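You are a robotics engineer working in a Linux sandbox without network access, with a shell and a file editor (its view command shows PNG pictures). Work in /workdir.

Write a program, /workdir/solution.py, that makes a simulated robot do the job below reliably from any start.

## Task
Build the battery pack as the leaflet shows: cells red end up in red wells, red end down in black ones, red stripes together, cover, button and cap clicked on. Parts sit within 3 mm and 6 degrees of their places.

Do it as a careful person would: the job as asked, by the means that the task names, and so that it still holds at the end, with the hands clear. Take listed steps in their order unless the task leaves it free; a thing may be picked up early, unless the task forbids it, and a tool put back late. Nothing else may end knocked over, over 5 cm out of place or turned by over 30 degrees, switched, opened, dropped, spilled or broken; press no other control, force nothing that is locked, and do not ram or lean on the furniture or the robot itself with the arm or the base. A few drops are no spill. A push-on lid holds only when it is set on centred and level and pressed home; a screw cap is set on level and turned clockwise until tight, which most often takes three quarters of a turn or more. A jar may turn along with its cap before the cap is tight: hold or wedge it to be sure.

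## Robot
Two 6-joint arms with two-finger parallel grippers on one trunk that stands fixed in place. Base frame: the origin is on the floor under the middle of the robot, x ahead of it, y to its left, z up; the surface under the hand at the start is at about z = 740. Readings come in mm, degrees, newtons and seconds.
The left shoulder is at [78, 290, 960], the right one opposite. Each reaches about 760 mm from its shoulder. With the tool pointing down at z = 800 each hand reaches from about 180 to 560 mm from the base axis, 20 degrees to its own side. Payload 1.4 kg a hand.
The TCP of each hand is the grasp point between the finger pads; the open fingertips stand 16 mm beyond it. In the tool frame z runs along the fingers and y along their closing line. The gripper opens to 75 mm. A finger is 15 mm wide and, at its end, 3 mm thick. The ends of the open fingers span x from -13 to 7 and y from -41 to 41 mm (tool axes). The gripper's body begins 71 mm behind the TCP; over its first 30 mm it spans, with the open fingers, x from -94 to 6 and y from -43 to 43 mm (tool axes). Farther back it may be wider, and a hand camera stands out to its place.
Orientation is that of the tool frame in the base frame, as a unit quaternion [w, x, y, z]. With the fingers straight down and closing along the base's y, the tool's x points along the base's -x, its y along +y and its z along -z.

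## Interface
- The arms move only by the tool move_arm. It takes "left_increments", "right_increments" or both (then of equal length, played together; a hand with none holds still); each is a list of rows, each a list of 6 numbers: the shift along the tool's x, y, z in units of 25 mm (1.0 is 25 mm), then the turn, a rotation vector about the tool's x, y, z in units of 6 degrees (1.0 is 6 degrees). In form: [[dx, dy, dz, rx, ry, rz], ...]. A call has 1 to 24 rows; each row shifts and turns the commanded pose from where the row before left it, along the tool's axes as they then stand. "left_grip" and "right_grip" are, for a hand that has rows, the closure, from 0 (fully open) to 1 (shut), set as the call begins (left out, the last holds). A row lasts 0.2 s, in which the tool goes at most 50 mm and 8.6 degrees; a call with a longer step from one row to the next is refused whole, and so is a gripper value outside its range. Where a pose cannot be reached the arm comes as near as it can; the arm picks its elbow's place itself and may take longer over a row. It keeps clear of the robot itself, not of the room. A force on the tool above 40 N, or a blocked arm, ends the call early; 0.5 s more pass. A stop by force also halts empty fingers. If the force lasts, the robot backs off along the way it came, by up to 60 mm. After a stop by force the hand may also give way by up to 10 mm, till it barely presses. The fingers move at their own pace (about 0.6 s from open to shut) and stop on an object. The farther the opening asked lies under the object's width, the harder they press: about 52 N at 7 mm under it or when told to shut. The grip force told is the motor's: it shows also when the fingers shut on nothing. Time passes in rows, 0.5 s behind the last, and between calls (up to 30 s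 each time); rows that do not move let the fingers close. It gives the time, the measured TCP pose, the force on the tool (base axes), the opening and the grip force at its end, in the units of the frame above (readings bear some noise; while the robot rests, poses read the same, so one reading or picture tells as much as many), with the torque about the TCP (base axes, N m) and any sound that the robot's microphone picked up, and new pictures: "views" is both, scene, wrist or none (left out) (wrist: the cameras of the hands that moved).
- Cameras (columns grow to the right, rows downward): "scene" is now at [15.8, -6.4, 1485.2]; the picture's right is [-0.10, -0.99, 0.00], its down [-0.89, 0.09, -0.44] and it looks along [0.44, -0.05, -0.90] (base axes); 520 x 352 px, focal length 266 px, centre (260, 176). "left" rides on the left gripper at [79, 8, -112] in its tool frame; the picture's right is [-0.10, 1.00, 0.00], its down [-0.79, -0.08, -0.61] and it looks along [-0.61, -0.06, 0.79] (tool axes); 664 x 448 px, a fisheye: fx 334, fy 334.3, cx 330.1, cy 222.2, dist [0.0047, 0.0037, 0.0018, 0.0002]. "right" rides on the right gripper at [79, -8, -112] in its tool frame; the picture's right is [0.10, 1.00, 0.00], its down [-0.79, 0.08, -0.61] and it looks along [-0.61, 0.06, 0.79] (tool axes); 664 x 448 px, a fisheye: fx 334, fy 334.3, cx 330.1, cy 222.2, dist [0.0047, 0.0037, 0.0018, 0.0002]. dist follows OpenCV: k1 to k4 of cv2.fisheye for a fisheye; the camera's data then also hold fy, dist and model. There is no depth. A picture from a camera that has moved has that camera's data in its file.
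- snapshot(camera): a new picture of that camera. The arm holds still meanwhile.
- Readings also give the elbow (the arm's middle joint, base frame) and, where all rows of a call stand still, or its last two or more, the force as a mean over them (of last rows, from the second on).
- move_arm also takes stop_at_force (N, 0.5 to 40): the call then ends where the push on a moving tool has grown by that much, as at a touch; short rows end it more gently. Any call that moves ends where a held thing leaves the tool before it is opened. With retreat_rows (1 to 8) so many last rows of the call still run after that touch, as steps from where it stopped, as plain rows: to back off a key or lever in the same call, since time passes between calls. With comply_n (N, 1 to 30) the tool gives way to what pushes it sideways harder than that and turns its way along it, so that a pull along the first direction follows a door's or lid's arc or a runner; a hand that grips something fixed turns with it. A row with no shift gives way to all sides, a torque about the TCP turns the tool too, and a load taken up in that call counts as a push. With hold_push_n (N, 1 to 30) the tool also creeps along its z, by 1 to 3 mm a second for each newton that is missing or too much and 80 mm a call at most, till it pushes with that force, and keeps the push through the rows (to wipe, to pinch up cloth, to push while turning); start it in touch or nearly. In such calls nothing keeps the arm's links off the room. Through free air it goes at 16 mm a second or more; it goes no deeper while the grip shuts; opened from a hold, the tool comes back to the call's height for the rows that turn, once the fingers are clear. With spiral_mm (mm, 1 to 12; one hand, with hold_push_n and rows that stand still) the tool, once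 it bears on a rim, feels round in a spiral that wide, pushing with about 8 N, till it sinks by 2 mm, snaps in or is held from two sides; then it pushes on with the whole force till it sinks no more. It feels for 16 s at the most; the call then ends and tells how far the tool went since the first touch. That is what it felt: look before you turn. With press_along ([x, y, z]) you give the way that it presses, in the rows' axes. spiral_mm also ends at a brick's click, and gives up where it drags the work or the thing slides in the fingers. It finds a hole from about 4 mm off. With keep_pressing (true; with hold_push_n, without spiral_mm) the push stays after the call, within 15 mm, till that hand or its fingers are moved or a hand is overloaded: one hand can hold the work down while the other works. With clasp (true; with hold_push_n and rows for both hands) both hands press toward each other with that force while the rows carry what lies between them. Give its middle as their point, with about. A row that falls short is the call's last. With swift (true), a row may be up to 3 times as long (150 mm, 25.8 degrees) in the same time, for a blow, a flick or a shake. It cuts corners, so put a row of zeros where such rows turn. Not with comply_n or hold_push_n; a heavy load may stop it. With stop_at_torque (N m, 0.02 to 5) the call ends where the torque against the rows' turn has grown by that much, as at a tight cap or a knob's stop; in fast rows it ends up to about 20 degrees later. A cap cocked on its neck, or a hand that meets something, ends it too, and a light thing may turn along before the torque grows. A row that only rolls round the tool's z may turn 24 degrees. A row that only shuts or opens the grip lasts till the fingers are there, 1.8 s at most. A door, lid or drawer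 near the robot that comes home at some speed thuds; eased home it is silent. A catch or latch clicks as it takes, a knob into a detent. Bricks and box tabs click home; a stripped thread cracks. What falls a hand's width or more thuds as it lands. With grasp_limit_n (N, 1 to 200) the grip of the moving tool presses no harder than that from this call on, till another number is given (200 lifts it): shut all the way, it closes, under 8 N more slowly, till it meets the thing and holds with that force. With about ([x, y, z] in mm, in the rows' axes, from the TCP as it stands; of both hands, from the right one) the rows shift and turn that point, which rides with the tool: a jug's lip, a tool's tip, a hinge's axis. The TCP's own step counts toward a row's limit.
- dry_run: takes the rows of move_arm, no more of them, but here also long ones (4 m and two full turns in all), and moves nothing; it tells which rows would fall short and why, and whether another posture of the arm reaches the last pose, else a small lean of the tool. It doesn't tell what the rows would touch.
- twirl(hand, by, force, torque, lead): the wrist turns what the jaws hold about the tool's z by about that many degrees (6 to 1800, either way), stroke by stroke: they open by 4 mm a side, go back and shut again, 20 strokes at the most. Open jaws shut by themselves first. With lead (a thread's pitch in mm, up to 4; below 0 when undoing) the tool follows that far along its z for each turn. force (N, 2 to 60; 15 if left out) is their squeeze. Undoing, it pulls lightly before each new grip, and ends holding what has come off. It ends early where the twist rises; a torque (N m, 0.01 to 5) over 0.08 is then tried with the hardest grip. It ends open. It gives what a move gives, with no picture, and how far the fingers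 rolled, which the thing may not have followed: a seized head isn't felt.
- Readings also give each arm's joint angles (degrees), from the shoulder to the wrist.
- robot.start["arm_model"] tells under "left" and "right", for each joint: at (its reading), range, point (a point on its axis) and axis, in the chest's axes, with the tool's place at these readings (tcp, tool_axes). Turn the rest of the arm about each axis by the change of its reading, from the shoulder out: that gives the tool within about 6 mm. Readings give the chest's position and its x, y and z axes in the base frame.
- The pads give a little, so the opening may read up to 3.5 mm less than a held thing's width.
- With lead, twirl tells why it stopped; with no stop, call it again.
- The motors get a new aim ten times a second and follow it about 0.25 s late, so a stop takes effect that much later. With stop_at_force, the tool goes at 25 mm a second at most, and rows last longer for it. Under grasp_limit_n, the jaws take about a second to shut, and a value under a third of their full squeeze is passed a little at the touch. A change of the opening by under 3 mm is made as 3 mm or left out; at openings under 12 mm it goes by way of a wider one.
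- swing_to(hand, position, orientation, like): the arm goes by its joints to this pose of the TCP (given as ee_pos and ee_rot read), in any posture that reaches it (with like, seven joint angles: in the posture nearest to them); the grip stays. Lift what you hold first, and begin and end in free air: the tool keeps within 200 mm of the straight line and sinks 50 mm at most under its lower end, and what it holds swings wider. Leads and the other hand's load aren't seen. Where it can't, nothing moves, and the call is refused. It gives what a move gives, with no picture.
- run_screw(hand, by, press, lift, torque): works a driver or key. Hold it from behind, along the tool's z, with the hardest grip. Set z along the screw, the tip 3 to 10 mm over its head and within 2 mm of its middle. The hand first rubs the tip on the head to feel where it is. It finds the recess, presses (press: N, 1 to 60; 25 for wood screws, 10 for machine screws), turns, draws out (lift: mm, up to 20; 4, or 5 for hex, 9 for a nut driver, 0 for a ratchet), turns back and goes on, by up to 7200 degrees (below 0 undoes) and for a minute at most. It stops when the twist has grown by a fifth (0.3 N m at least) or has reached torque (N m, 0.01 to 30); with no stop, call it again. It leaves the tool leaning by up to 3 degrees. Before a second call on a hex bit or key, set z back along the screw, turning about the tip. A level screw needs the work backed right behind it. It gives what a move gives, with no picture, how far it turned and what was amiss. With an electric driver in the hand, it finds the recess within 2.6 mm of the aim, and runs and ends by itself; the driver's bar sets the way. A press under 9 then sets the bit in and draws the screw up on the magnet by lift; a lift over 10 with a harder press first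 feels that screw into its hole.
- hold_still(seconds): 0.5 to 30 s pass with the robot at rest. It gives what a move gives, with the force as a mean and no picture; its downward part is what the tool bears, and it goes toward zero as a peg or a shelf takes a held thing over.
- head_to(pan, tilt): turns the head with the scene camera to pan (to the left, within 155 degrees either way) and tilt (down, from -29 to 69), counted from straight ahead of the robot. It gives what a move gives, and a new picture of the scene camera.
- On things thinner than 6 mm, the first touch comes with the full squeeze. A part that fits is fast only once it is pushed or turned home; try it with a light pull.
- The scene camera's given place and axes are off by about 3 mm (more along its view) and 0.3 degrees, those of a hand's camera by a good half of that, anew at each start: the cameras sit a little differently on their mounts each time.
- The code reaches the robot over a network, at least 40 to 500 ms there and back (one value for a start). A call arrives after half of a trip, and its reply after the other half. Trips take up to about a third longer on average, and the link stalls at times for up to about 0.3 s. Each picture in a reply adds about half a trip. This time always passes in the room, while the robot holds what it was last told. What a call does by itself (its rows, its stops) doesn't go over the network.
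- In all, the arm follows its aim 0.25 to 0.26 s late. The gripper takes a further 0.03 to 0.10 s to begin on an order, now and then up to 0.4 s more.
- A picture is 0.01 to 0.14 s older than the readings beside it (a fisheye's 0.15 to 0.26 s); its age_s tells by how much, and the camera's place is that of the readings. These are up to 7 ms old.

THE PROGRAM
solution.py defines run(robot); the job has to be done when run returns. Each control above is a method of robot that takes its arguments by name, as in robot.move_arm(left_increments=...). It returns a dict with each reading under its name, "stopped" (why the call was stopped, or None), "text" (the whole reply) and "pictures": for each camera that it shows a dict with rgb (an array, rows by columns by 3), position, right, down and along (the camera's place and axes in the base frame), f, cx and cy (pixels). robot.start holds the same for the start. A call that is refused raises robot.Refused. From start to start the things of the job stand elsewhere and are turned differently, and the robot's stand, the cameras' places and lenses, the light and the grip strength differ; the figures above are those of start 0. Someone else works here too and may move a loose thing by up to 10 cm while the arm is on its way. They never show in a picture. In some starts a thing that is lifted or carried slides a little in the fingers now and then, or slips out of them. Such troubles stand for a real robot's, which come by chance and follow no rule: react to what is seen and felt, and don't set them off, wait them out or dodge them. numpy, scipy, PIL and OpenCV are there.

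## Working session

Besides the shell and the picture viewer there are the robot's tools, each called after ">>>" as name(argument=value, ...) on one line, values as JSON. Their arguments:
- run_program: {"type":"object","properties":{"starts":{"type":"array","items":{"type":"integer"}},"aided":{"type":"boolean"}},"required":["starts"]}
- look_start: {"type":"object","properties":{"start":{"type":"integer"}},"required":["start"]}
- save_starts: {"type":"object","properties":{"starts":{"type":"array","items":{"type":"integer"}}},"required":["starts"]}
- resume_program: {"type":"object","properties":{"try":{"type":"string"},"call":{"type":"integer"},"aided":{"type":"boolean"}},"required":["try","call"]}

Start 0 reads:
clock: 0.0
left_ee_pos: [300.6, 143.3, 966.8]
left_ee_rot: [-0.003, 0.0, 1.0, -0.002]
left_ft_force: [0.1, 0.1, -0.5]
left_moment: [0.02, 0.02, 0.02]
left_width: 75.0
left_finger_force: 0.0
left_joint angles: [28.7, 11.8, 0.0, 94.6, 73.8, 89.7, 28.7]
left_elbow: [124.9, 265.0, 1218.0]
right_ee_pos: [298.6, -148.1, 966.7]
right_ee_rot: [-0.002, -0.002, 1.0, 0.003]
right_ft_force: [0.6, -1.1, 0.1]
right_moment: [0.02, -0.02, 0.01]
right_width: 75.0
right_finger_force: 0.1
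right_joint angles: [28.0, 10.7, 0.0, 95.9, 73.4, 89.6, 27.9]
right_elbow: [121.0, -267.9, 1219.0]
chest position: [0.1, -0.1, 960.0]
chest axes: [[1.0, 0.0004, 0.0], [-0.0004, 1.0, 0.0], [0.0, 0.0, 1.0]]
head pan, tilt: [-5.9, 63.9]
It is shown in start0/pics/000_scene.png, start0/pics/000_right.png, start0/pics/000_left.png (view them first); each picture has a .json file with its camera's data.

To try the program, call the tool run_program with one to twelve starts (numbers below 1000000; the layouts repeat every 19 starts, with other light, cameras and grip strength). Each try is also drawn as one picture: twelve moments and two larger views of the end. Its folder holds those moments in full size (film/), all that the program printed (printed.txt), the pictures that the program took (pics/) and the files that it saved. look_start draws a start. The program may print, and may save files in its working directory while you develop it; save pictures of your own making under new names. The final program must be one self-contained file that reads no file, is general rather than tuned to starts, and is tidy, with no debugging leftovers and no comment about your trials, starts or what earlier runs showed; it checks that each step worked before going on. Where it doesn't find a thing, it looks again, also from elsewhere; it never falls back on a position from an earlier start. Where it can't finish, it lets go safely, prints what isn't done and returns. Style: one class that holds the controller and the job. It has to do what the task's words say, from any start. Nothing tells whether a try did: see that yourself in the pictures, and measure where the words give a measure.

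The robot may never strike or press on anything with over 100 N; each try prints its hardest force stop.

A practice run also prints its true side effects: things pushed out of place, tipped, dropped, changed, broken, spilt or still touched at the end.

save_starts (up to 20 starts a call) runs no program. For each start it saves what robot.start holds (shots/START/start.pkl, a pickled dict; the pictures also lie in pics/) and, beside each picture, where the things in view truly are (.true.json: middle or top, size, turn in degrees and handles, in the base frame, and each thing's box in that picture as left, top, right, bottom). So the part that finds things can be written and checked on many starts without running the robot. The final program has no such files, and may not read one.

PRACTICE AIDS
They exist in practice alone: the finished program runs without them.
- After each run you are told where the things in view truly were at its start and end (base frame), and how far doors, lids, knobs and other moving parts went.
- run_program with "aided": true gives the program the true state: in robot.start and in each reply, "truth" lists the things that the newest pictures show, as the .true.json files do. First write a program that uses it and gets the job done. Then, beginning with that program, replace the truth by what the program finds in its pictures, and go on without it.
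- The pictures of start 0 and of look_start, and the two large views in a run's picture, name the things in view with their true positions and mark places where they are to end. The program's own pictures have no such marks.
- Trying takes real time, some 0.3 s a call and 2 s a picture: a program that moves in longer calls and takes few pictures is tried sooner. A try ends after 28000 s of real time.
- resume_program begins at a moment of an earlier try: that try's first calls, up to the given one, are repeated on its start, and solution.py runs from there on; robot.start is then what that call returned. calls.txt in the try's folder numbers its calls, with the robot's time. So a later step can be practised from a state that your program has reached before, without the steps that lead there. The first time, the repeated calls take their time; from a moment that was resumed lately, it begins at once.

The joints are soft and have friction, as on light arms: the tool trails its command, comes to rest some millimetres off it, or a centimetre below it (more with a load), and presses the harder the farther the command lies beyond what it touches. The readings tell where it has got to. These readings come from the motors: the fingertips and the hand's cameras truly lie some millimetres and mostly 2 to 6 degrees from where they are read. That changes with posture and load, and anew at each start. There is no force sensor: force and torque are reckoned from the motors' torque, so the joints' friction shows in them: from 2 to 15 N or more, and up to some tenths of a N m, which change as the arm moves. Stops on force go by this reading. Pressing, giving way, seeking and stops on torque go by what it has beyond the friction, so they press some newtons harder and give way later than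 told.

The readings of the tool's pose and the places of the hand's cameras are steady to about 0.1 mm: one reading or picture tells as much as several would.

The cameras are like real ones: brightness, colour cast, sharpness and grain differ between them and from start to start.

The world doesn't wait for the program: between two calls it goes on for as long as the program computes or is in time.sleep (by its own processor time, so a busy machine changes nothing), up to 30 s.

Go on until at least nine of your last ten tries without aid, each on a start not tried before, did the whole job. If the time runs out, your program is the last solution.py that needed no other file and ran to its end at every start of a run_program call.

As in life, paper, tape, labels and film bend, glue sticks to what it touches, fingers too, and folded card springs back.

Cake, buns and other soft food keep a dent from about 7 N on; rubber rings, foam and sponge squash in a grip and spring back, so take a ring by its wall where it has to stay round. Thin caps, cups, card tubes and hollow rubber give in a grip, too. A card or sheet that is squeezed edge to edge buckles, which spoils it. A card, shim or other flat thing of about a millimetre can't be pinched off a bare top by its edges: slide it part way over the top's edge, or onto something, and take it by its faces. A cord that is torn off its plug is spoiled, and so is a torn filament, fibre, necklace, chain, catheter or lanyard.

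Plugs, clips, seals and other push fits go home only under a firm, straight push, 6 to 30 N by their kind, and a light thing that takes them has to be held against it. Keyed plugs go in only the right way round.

```bash
cd /workdir; ls -laR . | head -50; cat start0/pics/*.json; nproc; free -g; python3 -c "import cv2, numpy, scipy; print(cv2.__version__, numpy.__version__, scipy.__version__)"
```

```text
.:
total 16
drwxr-xr-x  4 agent agent 4096 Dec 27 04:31 .
drwxr-xr-x 22 root  root  4096 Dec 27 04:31 ..
drwxr-xr-x  2 agent agent 4096 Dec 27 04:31 pics
drwxr-xr-x  3 agent agent 4096 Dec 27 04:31 start0

./pics:
total 8
drwxr-xr-x 2 agent agent 4096 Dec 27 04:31 .
drwxr-xr-x 4 agent agent 4096 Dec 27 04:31 ..

./start0:
total 12
drwxr-xr-x 3 agent agent 4096 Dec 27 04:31 .
drwxr-xr-x 4 agent agent 4096 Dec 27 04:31 ..
drwxr-xr-x 2 agent agent 4096 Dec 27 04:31 pics

./start0/pics:
total 1160
drwxr-xr-x 2 agent agent   4096 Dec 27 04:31 .
drwxr-xr-x 3 agent agent   4096 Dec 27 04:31 ..
-rw-r--r-- 1 agent agent    273 Jan  1  1970 000_left.json
-rw-r--r-- 1 agent agent 420705 Jan  1  1970 000_left.png
-rw-r--r-- 1 agent agent    271 Jan  1  1970 000_right.json
-rw-r--r-- 1 agent agent 465391 Jan  1  1970 000_right.png
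-rw-r--r-- 1 agent agent    194 Jan  1  1970 000_scene.json
-rw-r--r-- 1 agent agent 278439 Jan  1  1970 000_scene.png
{"position": [222.5, 151.5, 1079.8], "right": [0.0987, 0.9951, -0.0044], "down": [0.7898, -0.0757, 0.6087], "along": [0.6053, -0.0636, -0.7934], "f": 334.0, "cx": 330.1, "cy": 222.2, "fy": 334.3, "dist": [0.0047, 0.0037, 0.0018, 0.0002], "model": "fisheye", "age_s": 0.183}{"position": [219.9, -157.6, 1078.8], "right": [-0.1002, 0.9949, 0.0053], "down": [0.7891, 0.0762, 0.6095], "along": [0.606, 0.0652, -0.7927], "f": 334.0, "cx": 330.1, "cy": 222.2, "fy": 334.3, "dist": [0.0047, 0.0037, 0.0018, 0.0002], "model": "fisheye", "age_s": 0.234}{"position": [15.8, -6.4, 1485.2], "right": [-0.1025, -0.9947, 0.0], "down": [-0.8931, 0.092, -0.4404], "along": [0.4381, -0.0451, -0.8978], "f": 265.6, "cx": 260.0, "cy": 176.0, "age_s": 0.076}2
               total        used        free      shared  buff/cache   available
Mem:               3           0           3           0           0           3
Swap:              0           0           0
4.12.0 2.3.5 1.16.1
```

View /workdir/start0/pics/000_scene.png

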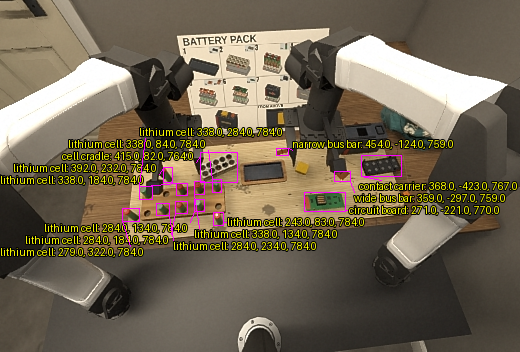

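View /workdir/start0/pics/000_right.png

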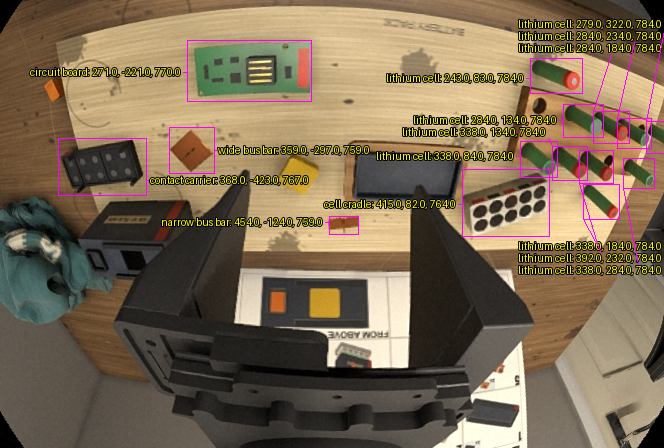

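View /workdir/start0/pics/000_left.png

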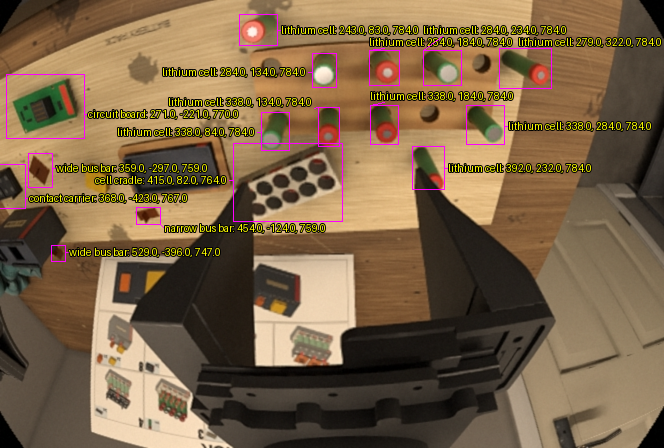

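>>> save_starts(starts=[0,1,2,3,4,5,6,7,8,9,10,11,12,13,14,15,16,17,18])

```text
shots/0: start.pkl, pics/000_scene.true.json, pics/000_right.true.json, pics/000_left.true.json
shots/1: start.pkl, pics/000_scene.true.json, pics/000_right.true.json, pics/000_left.true.json
shots/2: start.pkl, pics/000_scene.true.json, pics/000_right.true.json, pics/000_left.true.json
shots/3: start.pkl, pics/000_scene.true.json, pics/000_right.true.json, pics/000_left.true.json
shots/4: start.pkl, pics/000_scene.true.json, pics/000_right.true.json, pics/000_left.true.json
shots/5: start.pkl, pics/000_scene.true.json, pics/000_right.true.json, pics/000_left.true.json
shots/6: start.pkl, pics/000_scene.true.json, pics/000_right.true.json, pics/000_left.true.json
shots/7: start.pkl, pics/000_scene.true.json, pics/000_right.true.json, pics/000_left.true.json
shots/8: start.pkl, pics/000_scene.true.json, pics/000_right.true.json, pics/000_left.true.json
shots/9: start.pkl, pics/000_scene.true.json, pics/000_right.true.json, pics/000_left.true.json
shots/10: start.pkl, pics/000_scene.true.json, pics/000_right.true.json, pics/000_left.true.json
shots/11: start.pkl, pics/000_scene.true.json, pics/000_right.true.json, pics/000_left.true.json
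shots/12: start.pkl, pics/000_scene.true.json, pics/000_right.true.json, pics/000_left.true.json
shots/13: start.pkl, pics/000_scene.true.json, pics/000_right.true.json, pics/000_left.true.json
shots/14: start.pkl, pics/000_scene.true.json, pics/000_right.true.json, pics/000_left.true.json
shots/15: start.pkl, pics/000_scene.true.json, pics/000_right.true.json, pics/000_left.true.json
shots/16: start.pkl, pics/000_scene.true.json, pics/000_right.true.json, pics/000_left.true.json
shots/17: start.pkl, pics/000_scene.true.json, pics/000_right.true.json, pics/000_left.true.json
shots/18: start.pkl, pics/000_scene.true.json, pics/000_right.true.json, pics/000_left.true.json
```

>>> look_start(start=1)

```text
clock: 0.0
left_ee_pos: [359.8, 264.6, 966.6]
left_ee_rot: [-0.01, 0.0, 1.0, 0.003]
left_ft_force: [-0.5, -0.1, 0.1]
left_moment: [-0.01, -0.03, 0.0]
left_width: 75.1
left_finger_force: 0.0
left_joint angles: [6.0, 17.3, 0.0, 87.9, 76.0, 90.2, 6.0]
left_elbow: [158.0, 289.9, 1212.0]
right_ee_pos: [318.6, -98.2, 966.5]
right_ee_rot: [-0.002, -0.003, 1.0, -0.003]
right_ft_force: [0.0, 0.3, -0.4]
right_moment: [-0.03, 0.0, 0.0]
right_width: 75.1
right_finger_force: 0.0
right_joint angles: [33.9, 20.6, 0.0, 83.3, 76.5, 90.2, 33.6]
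right_elbow: [154.0, -237.0, 1207.1]
chest position: [-0.0, 0.1, 960.1]
chest axes: [[1.0, 0.0004, 0.0], [-0.0004, 1.0, 0.0], [0.0, 0.0, 1.0]]
head pan, tilt: [-3.5, 68.8]
pictures: runs/002_start1/pics/000_scene.png, runs/002_start1/pics/000_right.png, runs/002_start1/pics/000_left.png
```

```bash
cd /workdir; ls -R shots/0 runs; cat shots/0/pics/000_scene.true.json; echo; cat shots/0/pics/000_right.true.json; python3 -c "
import pickle
s=pickle.load(open('shots/0/start.pkl','rb'))
for k,v in s.items():
    if k=='pictures':
        for c,p in v.items(): print(c,{kk:(vv if kk!='rgb' else vv.shape) for kk,vv in p.items()})
    else: print(k,':',v)
"
```

```text
runs:
002_start1

runs/002_start1:
pics

runs/002_start1/pics:
000_left.json
000_left.png
000_right.json
000_right.png
000_scene.json
000_scene.png

shots/0:
pics
start.pkl

shots/0/pics:
000_left.json
000_left.png
000_left.true.json
000_right.json
000_right.png
000_right.true.json
000_scene.json
000_scene.png
000_scene.true.json
{"time_s": 0.0, "things": [{"name": "cell cradle", "centre": [415.0, 82.0, 764.0], "size": [112.0, 48.0, 25.0], "yaw": -69.0, "tilt": 0, "foot_top_z": [752.0, 777.0], "box": [200, 152, 237, 182]}, {"name": "lithium cell", "centre": [243.0, 83.0, 784.0], "size": [18.0, 18.0, 65.0], "yaw": -112.0, "tilt": 0, "foot_top_z": [752.0, 817.0], "box": [213, 212, 223, 225]}, {"name": "lithium cell", "centre": [338.0, 84.0, 784.0], "size": [18.0, 18.0, 65.0], "yaw": -90.0, "tilt": 180, "foot_top_z": [752.0, 817.0], "box": [212, 179, 221, 192]}, {"name": "lithium cell", "centre": [284.0, 134.0, 784.0], "size": [18.0, 18.0, 65.0], "yaw": -90.0, "tilt": 180, "foot_top_z": [752.0, 817.0], "box": [194, 199, 204, 211]}, {"name": "lithium cell", "centre": [338.0, 134.0, 784.0], "size": [18.0, 18.0, 65.0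], "yaw": -90.0, "tilt": 0, "foot_top_z": [752.0, 817.0], "box": [194, 181, 204, 194]}, {"name": "lithium cell", "centre": [284.0, 184.0, 784.0], "size": [18.0, 18.0, 65.0], "yaw": -90.0, "tilt": 0, "foot_top_z": [752.0, 817.0], "box": [175, 201, 187, 213]}, {"name": "lithium cell", "centre": [338.0, 184.0, 784.0], "size": [18.0, 18.0, 65.0], "yaw": -90.0, "tilt": 0, "foot_top_z": [752.0, 817.0], "box": [176, 183, 187, 195]}, {"name": "lithium cell", "centre": [284.0, 234.0, 784.0], "size": [18.0, 18.0, 65.0], "yaw": -90.0, "tilt": 180, "foot_top_z": [752.0, 817.0], "box": [156, 203, 169, 215]}, {"name": "lithium cell", "centre": [392.0, 232.0, 784.0], "size": [18.0, 18.0, 65.0], "yaw": 177.0, "tilt": 0, "foot_top_z": [752.0, 817.0], "box": [163, 167, 172, 182]}, {"name": "lithium cell", "centre": [279.0, 322.0, 784.0], "size": [18.0, 18.0, 65.0], "yaw": -103.0, "tilt": 0, "foot_top_z": [752.0, 817.0], "box": [122, 208, 139, 221]}, {"name": "lithium cell", "centre": [338.0, 284.0, 784.0], "size": [18.0, 18.0, 65.0], "yaw": -90.0, "tilt": 180, "foot_top_z": [752.0, 817.0], "box": [139, 186, 152, 199]}, {"name": "contact carrier", "centre": [368.0, -423.0, 767.0], "size": [112.0, 48.0, 30.0], "yaw": 94.0, "tilt": 0, "foot_top_z": [752.0, 782.0], "box": [361, 155, 401, 176]}, {"name": "narrow bus bar", "centre": [454.0, -124.0, 759.0], "size": [16.0, 36.0, 13.0], "yaw": -172.0, "tilt": 0, "foot_top_z": [752.0, 765.0], "box": [276, 148, 288, 155]}, {"name": "wide bus bar", "centre": [529.0, -396.0, 747.0], "size": [37.0, 36.0, 13.0], "yaw": -144.0, "tilt": 0, "foot_top_z": [740.0, 753.0]}, {"name": "wide bus bar", "centre": [359.0, -297.0, 759.0], "size": [37.0, 36.0, 13.0], "yaw": -54.0, "tilt": 0, "foot_top_z": [752.0, 765.0], "box": [334, 171, 350, 181]}, {"name": "circuit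 board", "centre": [271.0, -221.0, 770.0], "size": [112.0, 49.0, 18.0], "yaw": -90.0, "tilt": 0, "foot_top_z": [761.0, 779.0], "box": [304, 192, 345, 211]}]}
{"time_s": 0.0, "things": [{"name": "cell cradle", "centre": [415.0, 82.0, 764.0], "size": [112.0, 48.0, 25.0], "yaw": -69.0, "tilt": 0, "foot_top_z": [752.0, 777.0], "box": [462, 169, 549, 236]}, {"name": "lithium cell", "centre": [243.0, 83.0, 784.0], "size": [18.0, 18.0, 65.0], "yaw": -112.0, "tilt": 0, "foot_top_z": [752.0, 817.0], "box": [530, 58, 582, 93]}, {"name": "lithium cell", "centre": [338.0, 84.0, 784.0], "size": [18.0, 18.0, 65.0], "yaw": -90.0, "tilt": 180, "foot_top_z": [752.0, 817.0], "box": [520, 141, 557, 177]}, {"name": "lithium cell", "centre": [284.0, 134.0, 784.0], "size": [18.0, 18.0, 65.0], "yaw": -90.0, "tilt": 180, "foot_top_z": [752.0, 817.0], "box": [563, 104, 603, 137]}, {"name": "lithium cell", "centre": [338.0, 134.0, 784.0], "size": [18.0, 18.0, 65.0], "yaw": -90.0, "tilt": 0, "foot_top_z": [752.0, 817.0], "box": [552, 146, 587, 180]}, {"name": "lithium cell", "centre": [284.0, 184.0, 784.0], "size": [18.0, 18.0, 65.0], "yaw": -90.0, "tilt": 0, "foot_top_z": [752.0, 817.0], "box": [593, 111, 629, 143]}, {"name": "lithium cell", "centre": [338.0, 184.0, 784.0], "size": [18.0, 18.0, 65.0], "yaw": -90.0, "tilt": 0, "foot_top_z": [752.0, 817.0], "box": [579, 150, 613, 183]}, {"name": "lithium cell", "centre": [284.0, 234.0, 784.0], "size": [18.0, 18.0, 65.0], "yaw": -90.0, "tilt": 180, "foot_top_z": [752.0, 817.0], "box": [617, 118, 651, 148]}, {"name": "lithium cell", "centre": [392.0, 232.0, 784.0], "size": [18.0, 18.0, 65.0], "yaw": 177.0, "tilt": 0, "foot_top_z": [752.0, 817.0], "box": [583, 184, 619, 219]}, {"name": "lithium cell", "centre": [279.0, 322.0, 784.0], "size": [18.0, 18.0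, 65.0], "yaw": -103.0, "tilt": 0, "foot_top_z": [752.0, 817.0], "box": [646, 121, 682, 153]}, {"name": "lithium cell", "centre": [338.0, 284.0, 784.0], "size": [18.0, 18.0, 65.0], "yaw": -90.0, "tilt": 180, "foot_top_z": [752.0, 817.0], "box": [623, 158, 654, 188]}, {"name": "contact carrier", "centre": [368.0, -423.0, 767.0], "size": [112.0, 48.0, 30.0], "yaw": 94.0, "tilt": 0, "foot_top_z": [752.0, 782.0], "box": [58, 138, 146, 195]}, {"name": "narrow bus bar", "centre": [454.0, -124.0, 759.0], "size": [16.0, 36.0, 13.0], "yaw": -172.0, "tilt": 0, "foot_top_z": [752.0, 765.0], "box": [329, 216, 358, 234]}, {"name": "wide bus bar", "centre": [529.0, -396.0, 747.0], "size": [37.0, 36.0, 13.0], "yaw": -144.0, "tilt": 0, "foot_top_z": [740.0, 753.0]}, {"name": "wide bus bar", "centre": [359.0, -297.0, 759.0], "size": [37.0, 36.0, 13.0], "yaw": -54.0, "tilt": 0, "foot_top_z": [752.0, 765.0], "box": [169, 127, 214, 173]}, {"name": "circuit board", "centre": [271.0, -221.0, 770.0], "size": [112.0, 49.0, 18.0], "yaw": -90.0, "tilt": 0, "foot_top_z": [761.0, 779.0], "box": [187, 40, 311, 101]}]}stopped : None
text : clock: 0.0
left_ee_pos: [300.6, 143.3, 966.8]
left_ee_rot: [-0.003, 0.0, 1.0, -0.002]
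left_ft_force: [0.1, 0.1, -0.5]
left_moment: [0.02, 0.02, 0.02]
left_width: 75.0
left_finger_force: 0.0
left_joint angles: [28.7, 11.8, 0.0, 94.6, 73.8, 89.7, 28.7]
left_elbow: [124.9, 265.0, 1218.0]
right_ee_pos: [298.6, -148.1, 966.7]
right_ee_rot: [-0.002, -0.002, 1.0, 0.003]
right_ft_force: [0.6, -1.1, 0.1]
right_moment: [0.02, -0.02, 0.01]
right_width: 75.0
right_finger_force: 0.1
right_joint angles: [28.0, 10.7, 0.0, 95.9, 73.4, 89.6, 27.9]
right_elbow: [121.0, -267.9, 1219.0]
chest position: [0.1, -0.1, 960.0]
chest axes: [[1.0, 0.0004, 0.0], [-0.0004, 1.0, 0.0], [0.0, 0.0, 1.0]]
head pan, tilt: [-5.9, 63.9]
clock : 0.0
left_ee_pos : [300.6, 143.3, 966.8]
left_ee_rot : [-0.003, 0.0, 1.0, -0.002]
left_ft_force : [0.1, 0.1, -0.5]
left_moment : [0.02, 0.02, 0.02]
left_width : 75.0
left_finger_force : 0.0
left_joint angles : [28.7, 11.8, 0.0, 94.6, 73.8, 89.7, 28.7]
left_elbow : [124.9, 265.0, 1218.0]
right_ee_pos : [298.6, -148.1, 966.7]
right_ee_rot : [-0.002, -0.002, 1.0, 0.003]
right_ft_force : [0.6, -1.1, 0.1]
right_moment : [0.02, -0.02, 0.01]
right_width : 75.0
right_finger_force : 0.1
right_joint angles : [28.0, 10.7, 0.0, 95.9, 73.4, 89.6, 27.9]
right_elbow : [121.0, -267.9, 1219.0]
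chest position : [0.1, -0.1, 960.0]
chest axes : [[1.0, 0.0004, 0.0], [-0.0004, 1.0, 0.0], [0.0, 0.0, 1.0]]
head pan, tilt : [-5.9, 63.9]
scene {'position': array([  15.8,   -6.4, 1485.2]), 'right': array([-0.1025, -0.9947,  0.    ]), 'down': array([-0.8931,  0.092 , -0.4404]), 'along': array([ 0.4381, -0.0451, -0.8978]), 'f': 265.6, 'cx': 260.0, 'cy': 176.0, 'age_s': 0.076, 'rgb': (352, 520, 3)}
right {'position': array([ 219.9, -157.6, 1078.8]), 'right': array([-0.1002,  0.9949,  0.0053]), 'down': array([0.7891, 0.0762, 0.6095]), 'along': array([ 0.606 ,  0.0652, -0.7927]), 'f': 334.0, 'cx': 330.1, 'cy': 222.2, 'fy': 334.3, 'dist': array([0.0047, 0.0037, 0.0018, 0.0002]), 'model': 'fisheye', 'age_s': 0.234, 'rgb': (448, 664, 3)}
left {'position': array([ 222.5,  151.5, 1079.8]), 'right': array([ 0.0987,  0.9951, -0.0044]), 'down': array([ 0.7898, -0.0757,  0.6087]), 'along': array([ 0.6053, -0.0636, -0.7934]), 'f': 334.0, 'cx': 330.1, 'cy': 222.2, 'fy': 334.3, 'dist': array([0.0047, 0.0037, 0.0018, 0.0002]), 'model': 'fisheye', 'age_s': 0.183, 'rgb': (448, 664, 3)}
arm_model : {'left': {'at': [28.73, 11.76, 0.0, 94.61, 73.8, 89.73, 28.66], 'range': [[-148.0, 173.0], [-88.0, 118.0], [0.0, 0.0], [2.0, 175.0], [-88.0, 88.0], [2.0, 178.0], [-118.0, 118.0]], 'point': [[60.0, 300.0, -40.9], [77.5, 290.4, 0.0], [77.5, 290.4, 0.0], [124.7, 264.5, 258.5], [345.7, 143.4, 247.0], [380.1, 124.5, 172.9], [345.3, 143.4, 137.7]], 'axis': [[0.0, 0.0, -1.0], [0.4806, 0.8769, 0.0], [0.0, 0.0, 0.0], [0.4806, 0.8769, 0.0], [0.4806, 0.8769, 0.0], [0.8769, -0.4806, -0.0029], [0.0048, 0.0028, 1.0]], 'slides': [False, False, False, False, False, False, False], 'tcp': [300.7, 143.1, 6.9], 'tool_axes': [[-1.0, 0.0011, 0.0048], [0.0011, 1.0, -0.0028], [-0.0048, -0.0028, -1.0]]}, 'right': {'at':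 [28.05, 10.69, 0.0, 95.91, 73.42, 89.6, 27.89], 'range': [[-148.0, 173.0], [-88.0, 118.0], [0.0, 0.0], [2.0, 175.0], [-88.0, 88.0], [2.0, 178.0], [-118.0, 118.0]], 'point': [[60.0, -300.0, -40.9], [77.6, -290.6, 0.0], [77.6, -290.6, 0.0], [120.9, -267.6, 259.4], [343.2, -149.1, 246.9], [378.0, -130.5, 172.9], [343.1, -148.9, 137.6]], 'axis': [[0.0, 0.0, 1.0], [-0.4702, 0.8825, 0.0], [0.0, 0.0, 0.0], [-0.4702, 0.8825, 0.0], [-0.4702, 0.8825, 0.0], [-0.8826, -0.4702, 0.0003], [-0.0035, 0.006, -1.0]], 'slides': [False, False, False, False, False, False, False], 'tcp': [298.6, -148.2, 6.8], 'tool_axes': [[-1.0, -0.0028, 0.0035], [-0.0028, 1.0, 0.006], [-0.0035, 0.006, -1.0]]}}
```

View /workdir/runs/002_start1/pics/000_scene.png

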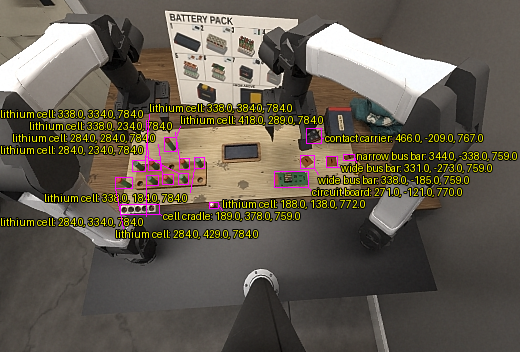

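```bash
cd /workdir; python3 -c "
import json,glob
for s in range(19):
    seen={}
    for c in ['scene','left','right']:
        for t in json.load(open(f'shots/{s}/pics/000_{c}.true.json'))['things']:
            seen[(t['name'],tuple(t['centre']))]=t
    print('START',s)
    cells=[t for t in seen.values() if t['name']=='lithium cell']
    print('  cells',' '.join('(%d,%d,%d,%s)'%(*t['centre'],t['tilt']) for t in cells))
    for t in seen.values():
        if t['name']!='lithium cell': print('  ',t['name'],t['centre'],t['size'],t['yaw'],t['tilt'],{k:v for k,v in t.items() if k not in ('name','centre','size','yaw','tilt','box','foot_top_z')})
"
```

```text
START 0
  cells (243,83,784,0) (338,84,784,180) (284,134,784,180) (338,134,784,0) (284,184,784,0) (338,184,784,0) (284,234,784,180) (392,232,784,0) (279,322,784,0) (338,284,784,180)
   cell cradle [415.0, 82.0, 764.0] [112.0, 48.0, 25.0] -69.0 0 {}
   contact carrier [368.0, -423.0, 767.0] [112.0, 48.0, 30.0] 94.0 0 {}
   narrow bus bar [454.0, -124.0, 759.0] [16.0, 36.0, 13.0] -172.0 0 {}
   wide bus bar [529.0, -396.0, 747.0] [37.0, 36.0, 13.0] -144.0 0 {}
   wide bus bar [359.0, -297.0, 759.0] [37.0, 36.0, 13.0] -54.0 0 {}
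   circuit board [271.0, -221.0, 770.0] [112.0, 49.0, 18.0] -90.0 0 {}
START 1
  cells (188,138,772,0) (338,184,784,180) (284,234,784,180) (338,234,784,0) (284,284,784,0) (418,289,784,0) (284,334,784,180) (338,334,784,0) (284,429,784,0) (338,384,784,180)
   cell cradle [189.0, 378.0, 759.0] [112.0, 48.0, 25.0] 90.0 17 {}
   contact carrier [466.0, -209.0, 767.0] [112.0, 48.0, 30.0] 18.0 0 {}
   narrow bus bar [344.0, -338.0, 759.0] [16.0, 36.0, 13.0] -168.0 0 {}
   wide bus bar [331.0, -273.0, 759.0] [37.0, 36.0, 13.0] -1.0 0 {}
   wide bus bar [338.0, -185.0, 759.0] [37.0, 36.0, 13.0] 31.0 0 {}
   circuit board [271.0, -121.0, 770.0] [112.0, 49.0, 18.0] -90.0 0 {}
START 2
  cells (434,234,784,0) (488,234,784,180) (434,284,784,180) (488,284,784,0) (434,334,784,0) (488,334,784,0) (434,384,784,180) (488,384,784,0) (366,507,772,0) (488,434,784,180)
   cell cradle [562.0, 344.0, 764.0] [112.0, 48.0, 25.0] 127.0 0 {}
   contact carrier [620.0, 21.0, 767.0] [112.0, 48.0, 30.0] 78.0 0 {}
   narrow bus bar [544.0, -134.0, 759.0] [16.0, 36.0, 13.0] 138.0 0 {}
   wide bus bar [598.0, -77.0, 759.0] [37.0, 36.0, 13.0] 65.0 0 {}
   wide bus bar [476.0, -171.0, 759.0] [37.0, 36.0, 13.0] -114.0 0 {}
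   circuit board [421.0, -71.0, 770.0] [112.0, 49.0, 18.0] -90.0 0 {}
START 3
  cells (334,134,784,0) (388,134,784,180) (334,184,784,180) (449,202,784,0) (334,234,784,0) (388,234,784,0) (334,284,784,180) (388,284,784,0) (329,362,784,0) (388,334,784,180)
   cell cradle [509.0, 109.0, 764.0] [112.0, 48.0, 25.0] -17.0 0 {}
   contact carrier [515.0, -218.0, 767.0] [112.0, 48.0, 30.0] -13.0 0 {}
   narrow bus bar [480.0, -137.0, 759.0] [16.0, 36.0, 13.0] 127.0 0 {}
   wide bus bar [313.0, -331.0, 759.0] [37.0, 36.0, 13.0] -74.0 0 {}
   wide bus bar [479.0, -396.0, 759.0] [37.0, 36.0, 13.0] 20.0 0 {}
   circuit board [321.0, -171.0, 770.0] [112.0, 49.0, 18.0] -90.0 0 {}
START 4
  cells (284,84,784,0) (338,84,784,180) (284,134,784,180) (366,129,784,0) (284,184,784,0) (338,184,784,0) (284,234,784,180) (422,231,784,0) (288,370,772,0) (338,284,784,180)
   cell cradle [464.0, -22.0, 764.0] [112.0, 48.0, 25.0] -77.0 0 {}
   contact carrier [354.0, -439.0, 767.0] [112.0, 48.0, 30.0] -88.0 0 {}
   narrow bus bar [533.0, -295.0, 747.0] [16.0, 36.0, 13.0] 91.0 0 {}
   wide bus bar [291.0, -120.0, 759.0] [37.0, 36.0, 13.0] -159.0 0 {}
   wide bus bar [465.0, -184.0, 759.0] [37.0, 36.0, 13.0] -91.0 0 {}
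   circuit board [271.0, -221.0, 770.0] [112.0, 49.0, 18.0] -90.0 0 {}
START 5
  cells (384,184,784,0) (438,184,784,180) (384,234,784,180) (470,231,784,0) (335,274,784,0) (438,284,784,0) (384,334,784,180) (438,334,784,0) (360,432,784,0) (438,384,784,180)
   cell cradle [552.0, 181.0, 764.0] [112.0, 48.0, 25.0] 119.0 0 {}
   contact carrier [486.0, -125.0, 767.0] [112.0, 48.0, 30.0] 23.0 0 {}
   narrow bus bar [337.0, -352.0, 759.0] [16.0, 36.0, 13.0] -115.0 0 {}
   wide bus bar [333.0, -236.0, 759.0] [37.0, 36.0, 13.0] -88.0 0 {}
   wide bus bar [331.0, -294.0, 759.0] [37.0, 36.0, 13.0] -52.0 0 {}
   circuit board [371.0, -121.0, 770.0] [112.0, 49.0, 18.0] -90.0 0 {}
START 6
  cells (289,197,772,0) (438,234,784,180) (384,284,784,180) (438,284,784,0) (314,316,784,0) (438,334,784,0) (384,384,784,180) (489,387,784,0) (353,506,772,0) (438,434,784,180)
   cell cradle [508.0, 279.0, 764.0] [112.0, 48.0, 25.0] -80.0 0 {}
   contact carrier [563.0, -95.0, 767.0] [112.0, 48.0, 30.0] -169.0 0 {}
   narrow bus bar [493.0, -8.0, 759.0] [16.0, 36.0, 13.0] 125.0 0 {}
   wide bus bar [483.0, -313.0, 756.0] [37.0, 36.0, 13.0] -175.0 29 {}
   wide bus bar [467.0, -208.0, 759.0] [37.0, 36.0, 13.0] -90.0 0 {}
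   circuit board [371.0, -71.0, 770.0] [112.0, 49.0, 18.0] -90.0 0 {}
START 7
  cells (334,134,784,0) (388,134,784,180) (334,184,784,180) (388,184,784,0) (237,209,772,0) (416,220,784,0) (334,284,784,180) (449,287,784,0) (346,437,749,90) (388,334,784,180)
   cell cradle [265.0, 31.0, 764.0] [112.0, 48.0, 25.0] 108.0 0 {}
   contact carrier [504.0, -149.0, 767.0] [112.0, 48.0, 30.0] 83.0 0 {}
   narrow bus bar [444.0, -107.0, 759.0] [16.0, 36.0, 13.0] -178.0 0 {}
   wide bus bar [414.0, -196.0, 759.0] [37.0, 36.0, 13.0] -90.0 0 {}
   wide bus bar [431.0, -285.0, 759.0] [37.0, 36.0, 13.0] 86.0 0 {}
   circuit board [321.0, -171.0, 770.0] [112.0, 49.0, 18.0] -90.0 0 {}
START 8
  cells (284,184,784,0) (338,184,784,180) (284,234,784,180) (338,234,784,0) (284,284,784,0) (338,284,784,0) (284,334,784,180) (338,334,784,0) (287,483,772,0) (338,384,784,180)
   cell cradle [444.0, 280.0, 764.0] [112.0, 48.0, 25.0] -60.0 0 {}
   contact carrier [271.0, -389.0, 761.0] [112.0, 48.0, 30.0] -9.0 11 {}
   narrow bus bar [438.0, -140.0, 759.0] [16.0, 36.0, 13.0] -150.0 0 {}
   wide bus bar [347.0, -258.0, 759.0] [37.0, 36.0, 13.0] 102.0 0 {}
   wide bus bar [256.0, -275.0, 759.0] [37.0, 36.0, 13.0] -149.0 0 {}
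   circuit board [271.0, -121.0, 770.0] [112.0, 49.0, 18.0] -90.0 0 {}
START 9
  cells (434,84,784,0) (488,84,784,180) (434,134,784,180) (488,134,784,0) (402,179,784,0) (532,189,784,0) (434,234,784,180) (488,234,784,0) (436,373,772,0) (488,284,784,180)
   cell cradle [640.0, 188.0, 764.0] [112.0, 48.0, 25.0] 89.0 0 {}
   contact carrier [611.0, -245.0, 767.0] [112.0, 48.0, 30.0] -146.0 0 {}
   narrow bus bar [499.0, -298.0, 759.0] [16.0, 36.0, 13.0] 118.0 0 {}
   wide bus bar [516.0, -222.0, 759.0] [37.0, 36.0, 13.0] -93.0 0 {}
   wide bus bar [504.0, -383.0, 759.0] [37.0, 36.0, 13.0] 113.0 0 {}
   circuit board [421.0, -221.0, 770.0] [112.0, 49.0, 18.0] -90.0 0 {}
START 10
  cells (246,221,784,0) (338,234,784,180) (284,284,784,180) (338,284,784,0) (284,334,784,0) (338,334,784,0) (284,384,784,180) (338,384,784,0) (250,466,784,0) (338,434,784,180)
   cell cradle [450.0, 338.0, 764.0] [112.0, 48.0, 25.0] -15.0 0 {}
   contact carrier [530.0, -202.0, 761.0] [112.0, 48.0, 30.0] -102.0 11 {}
   narrow bus bar [362.0, -245.0, 759.0] [16.0, 36.0, 13.0] -89.0 0 {}
   wide bus bar [300.0, -242.0, 759.0] [37.0, 36.0, 13.0] 95.0 0 {}
   wide bus bar [509.0, -34.0, 755.0] [37.0, 36.0, 13.0] -177.0 29 {}
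   circuit board [271.0, -71.0, 770.0] [112.0, 49.0, 18.0] -90.0 0 {}
START 11
  cells (257,44,749,90) (438,84,784,180) (384,134,784,180) (438,134,784,0) (384,184,784,0) (438,184,784,0) (384,234,784,180) (496,248,784,0) (412,329,784,0) (438,284,784,180)
   cell cradle [508.0, 112.0, 764.0] [112.0, 48.0, 25.0] -89.0 0 {}
   contact carrier [580.0, -155.0, 767.0] [112.0, 48.0, 30.0] -113.0 0 {}
   narrow bus bar [441.0, -250.0, 759.0] [16.0, 36.0, 13.0] 15.0 0 {}
   wide bus bar [357.0, -459.0, 758.0] [37.0, 36.0, 13.0] 147.0 28 {}
   wide bus bar [475.0, -157.0, 759.0] [37.0, 36.0, 13.0] 78.0 0 {}
   circuit board [371.0, -221.0, 770.0] [112.0, 49.0, 18.0] -90.0 0 {}
START 12
  cells (284,234,784,0) (338,234,784,180) (284,284,784,180) (394,278,784,0) (284,334,784,0) (385,330,784,0) (284,384,784,180) (433,393,784,0) (315,511,772,0) (338,434,784,180)
   cell cradle [205.0, 415.0, 763.0] [112.0, 48.0, 25.0] 119.0 14 {}
   contact carrier [456.0, -51.0, 767.0] [112.0, 48.0, 30.0] 51.0 0 {}
   narrow bus bar [377.0, -289.0, 759.0] [16.0, 36.0, 13.0] 156.0 0 {}
   wide bus bar [324.0, 25.0, 759.0] [37.0, 36.0, 13.0] 175.0 0 {}
   wide bus bar [344.0, -234.0, 759.0] [37.0, 36.0, 13.0] -5.0 0 {}
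   circuit board [271.0, -71.0, 770.0] [112.0, 49.0, 18.0] -90.0 0 {}
START 13
  cells (334,184,784,0) (388,184,784,180) (334,234,784,180) (451,228,784,0) (334,284,784,0) (388,284,784,0) (334,334,784,180) (478,340,784,0) (358,458,772,0) (388,384,784,180)
   cell cradle [276.0, 100.0, 764.0] [112.0, 48.0, 25.0] 52.0 0 {}
   contact carrier [501.0, -134.0, 767.0] [112.0, 48.0, 30.0] -179.0 0 {}
   narrow bus bar [425.0, -84.0, 759.0] [16.0, 36.0, 13.0] -74.0 0 {}
   wide bus bar [305.0, -280.0, 759.0] [37.0, 36.0, 13.0] 132.0 0 {}
   wide bus bar [416.0, -347.0, 759.0] [37.0, 36.0, 13.0] -144.0 0 {}
   circuit board [321.0, -121.0, 770.0] [112.0, 49.0, 18.0] -90.0 0 {}
START 14
  cells (334,237,772,0) (488,284,784,180) (434,334,784,180) (488,334,784,0) (434,384,784,0) (537,392,784,0) (434,434,784,180) (488,434,784,0) (376,478,784,0) (488,484,784,180)
   cell cradle [629.0, 252.0, 764.0] [112.0, 48.0, 25.0] -104.0 0 {}
   contact carrier [601.0, -21.0, 767.0] [112.0, 48.0, 30.0] -90.0 0 {}
   narrow bus bar [504.0, -26.0, 759.0] [16.0, 36.0, 13.0] -19.0 0 {}
   wide bus bar [531.0, -210.0, 759.0] [37.0, 36.0, 13.0] -16.0 0 {}
   wide bus bar [490.0, -84.0, 759.0] [37.0, 36.0, 13.0] 153.0 0 {}
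   circuit board [421.0, -21.0, 770.0] [112.0, 49.0, 18.0] -90.0 0 {}
START 15
  cells (296,238,784,0) (388,234,784,180) (334,284,784,180) (388,284,784,0) (334,334,784,0) (438,343,784,0) (334,384,784,180) (511,375,784,0) (285,512,772,0) (388,434,784,180)
   cell cradle [480.0, 259.0, 764.0] [112.0, 48.0, 25.0] 168.0 0 {}
   contact carrier [467.0, -19.0, 767.0] [112.0, 48.0, 30.0] 171.0 0 {}
   narrow bus bar [422.0, -228.0, 759.0] [16.0, 36.0, 13.0] 49.0 0 {}
   wide bus bar [522.0, -141.0, 759.0] [37.0, 36.0, 13.0] 100.0 0 {}
   wide bus bar [421.0, -283.0, 759.0] [37.0, 36.0, 13.0] 104.0 0 {}
   circuit board [321.0, -71.0, 770.0] [112.0, 49.0, 18.0] -90.0 0 {}
START 16
  cells (334,284,784,0) (388,284,784,180) (334,334,784,180) (421,341,784,0) (274,367,784,0) (388,384,784,0) (334,434,784,180) (388,434,784,0) (363,555,772,0) (388,484,784,180)
   cell cradle [501.0, 334.0, 764.0] [112.0, 48.0, 25.0] -90.0 0 {}
   contact carrier [501.0, -21.0, 767.0] [112.0, 48.0, 30.0] -90.0 0 {}
   narrow bus bar [538.0, 80.0, 759.0] [16.0, 36.0, 13.0] 69.0 0 {}
   wide bus bar [291.0, -273.0, 754.0] [37.0, 36.0, 13.0] 53.0 17 {}
   wide bus bar [399.0, -223.0, 759.0] [37.0, 36.0, 13.0] -116.0 0 {}
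   circuit board [321.0, -21.0, 770.0] [112.0, 49.0, 18.0] -90.0 0 {}
START 17
  cells (334,84,784,0) (388,84,784,180) (334,134,784,180) (388,134,784,0) (301,171,784,0) (388,184,784,0) (334,234,784,180) (388,234,784,0) (296,288,784,0) (388,284,784,180)
   cell cradle [490.0, 204.0, 764.0] [112.0, 48.0, 25.0] -93.0 0 {}
   contact carrier [539.0, -136.0, 767.0] [112.0, 48.0, 30.0] -75.0 0 {}
   narrow bus bar [478.0, -255.0, 759.0] [16.0, 36.0, 13.0] -155.0 0 {}
   wide bus bar [474.0, -313.0, 759.0] [37.0, 36.0, 13.0] 29.0 0 {}
   wide bus bar [356.0, -359.0, 759.0] [37.0, 36.0, 13.0] -131.0 0 {}
   circuit board [321.0, -221.0, 770.0] [112.0, 49.0, 18.0] -90.0 0 {}
START 18
  cells (334,284,784,0) (388,284,784,180) (334,334,784,180) (388,334,784,0) (267,362,784,0) (388,384,784,0) (334,434,784,180) (388,434,784,0) (320,598,749,90) (388,484,784,180)
   cell cradle [517.0, 361.0, 764.0] [112.0, 48.0, 25.0] 8.0 0 {}
   contact carrier [472.0, -21.0, 767.0] [112.0, 48.0, 30.0] -54.0 0 {}
   narrow bus bar [378.0, -74.0, 759.0] [16.0, 36.0, 13.0] 170.0 0 {}
   wide bus bar [406.0, -157.0, 759.0] [37.0, 36.0, 13.0] -40.0 0 {}
   wide bus bar [355.0, -284.0, 747.0] [37.0, 36.0, 13.0] -97.0 0 {}
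   circuit board [321.0, -21.0, 770.0] [112.0, 49.0, 18.0] -90.0 0 {}
```

```bash
cd /workdir; mkdir -p v; python3 -c "
import cv2,numpy as np
ims=[cv2.imread(f'shots/{s}/pics/000_scene.png') for s in range(19)]
ims=[cv2.resize(i[10:250,60:480],None,fx=1.5,fy=1.5,interpolation=cv2.INTER_CUBIC) for i in ims]
cv2.imwrite('v/a.png',np.vstack([np.hstack(ims[i*3:i*3+3]) for i in range(3)]))
cv2.imwrite('v/b.png',np.vstack([np.hstack(ims[9+i*3:9+i*3+3]) for i in range(3)]))
"
```

```text
(no output)
```

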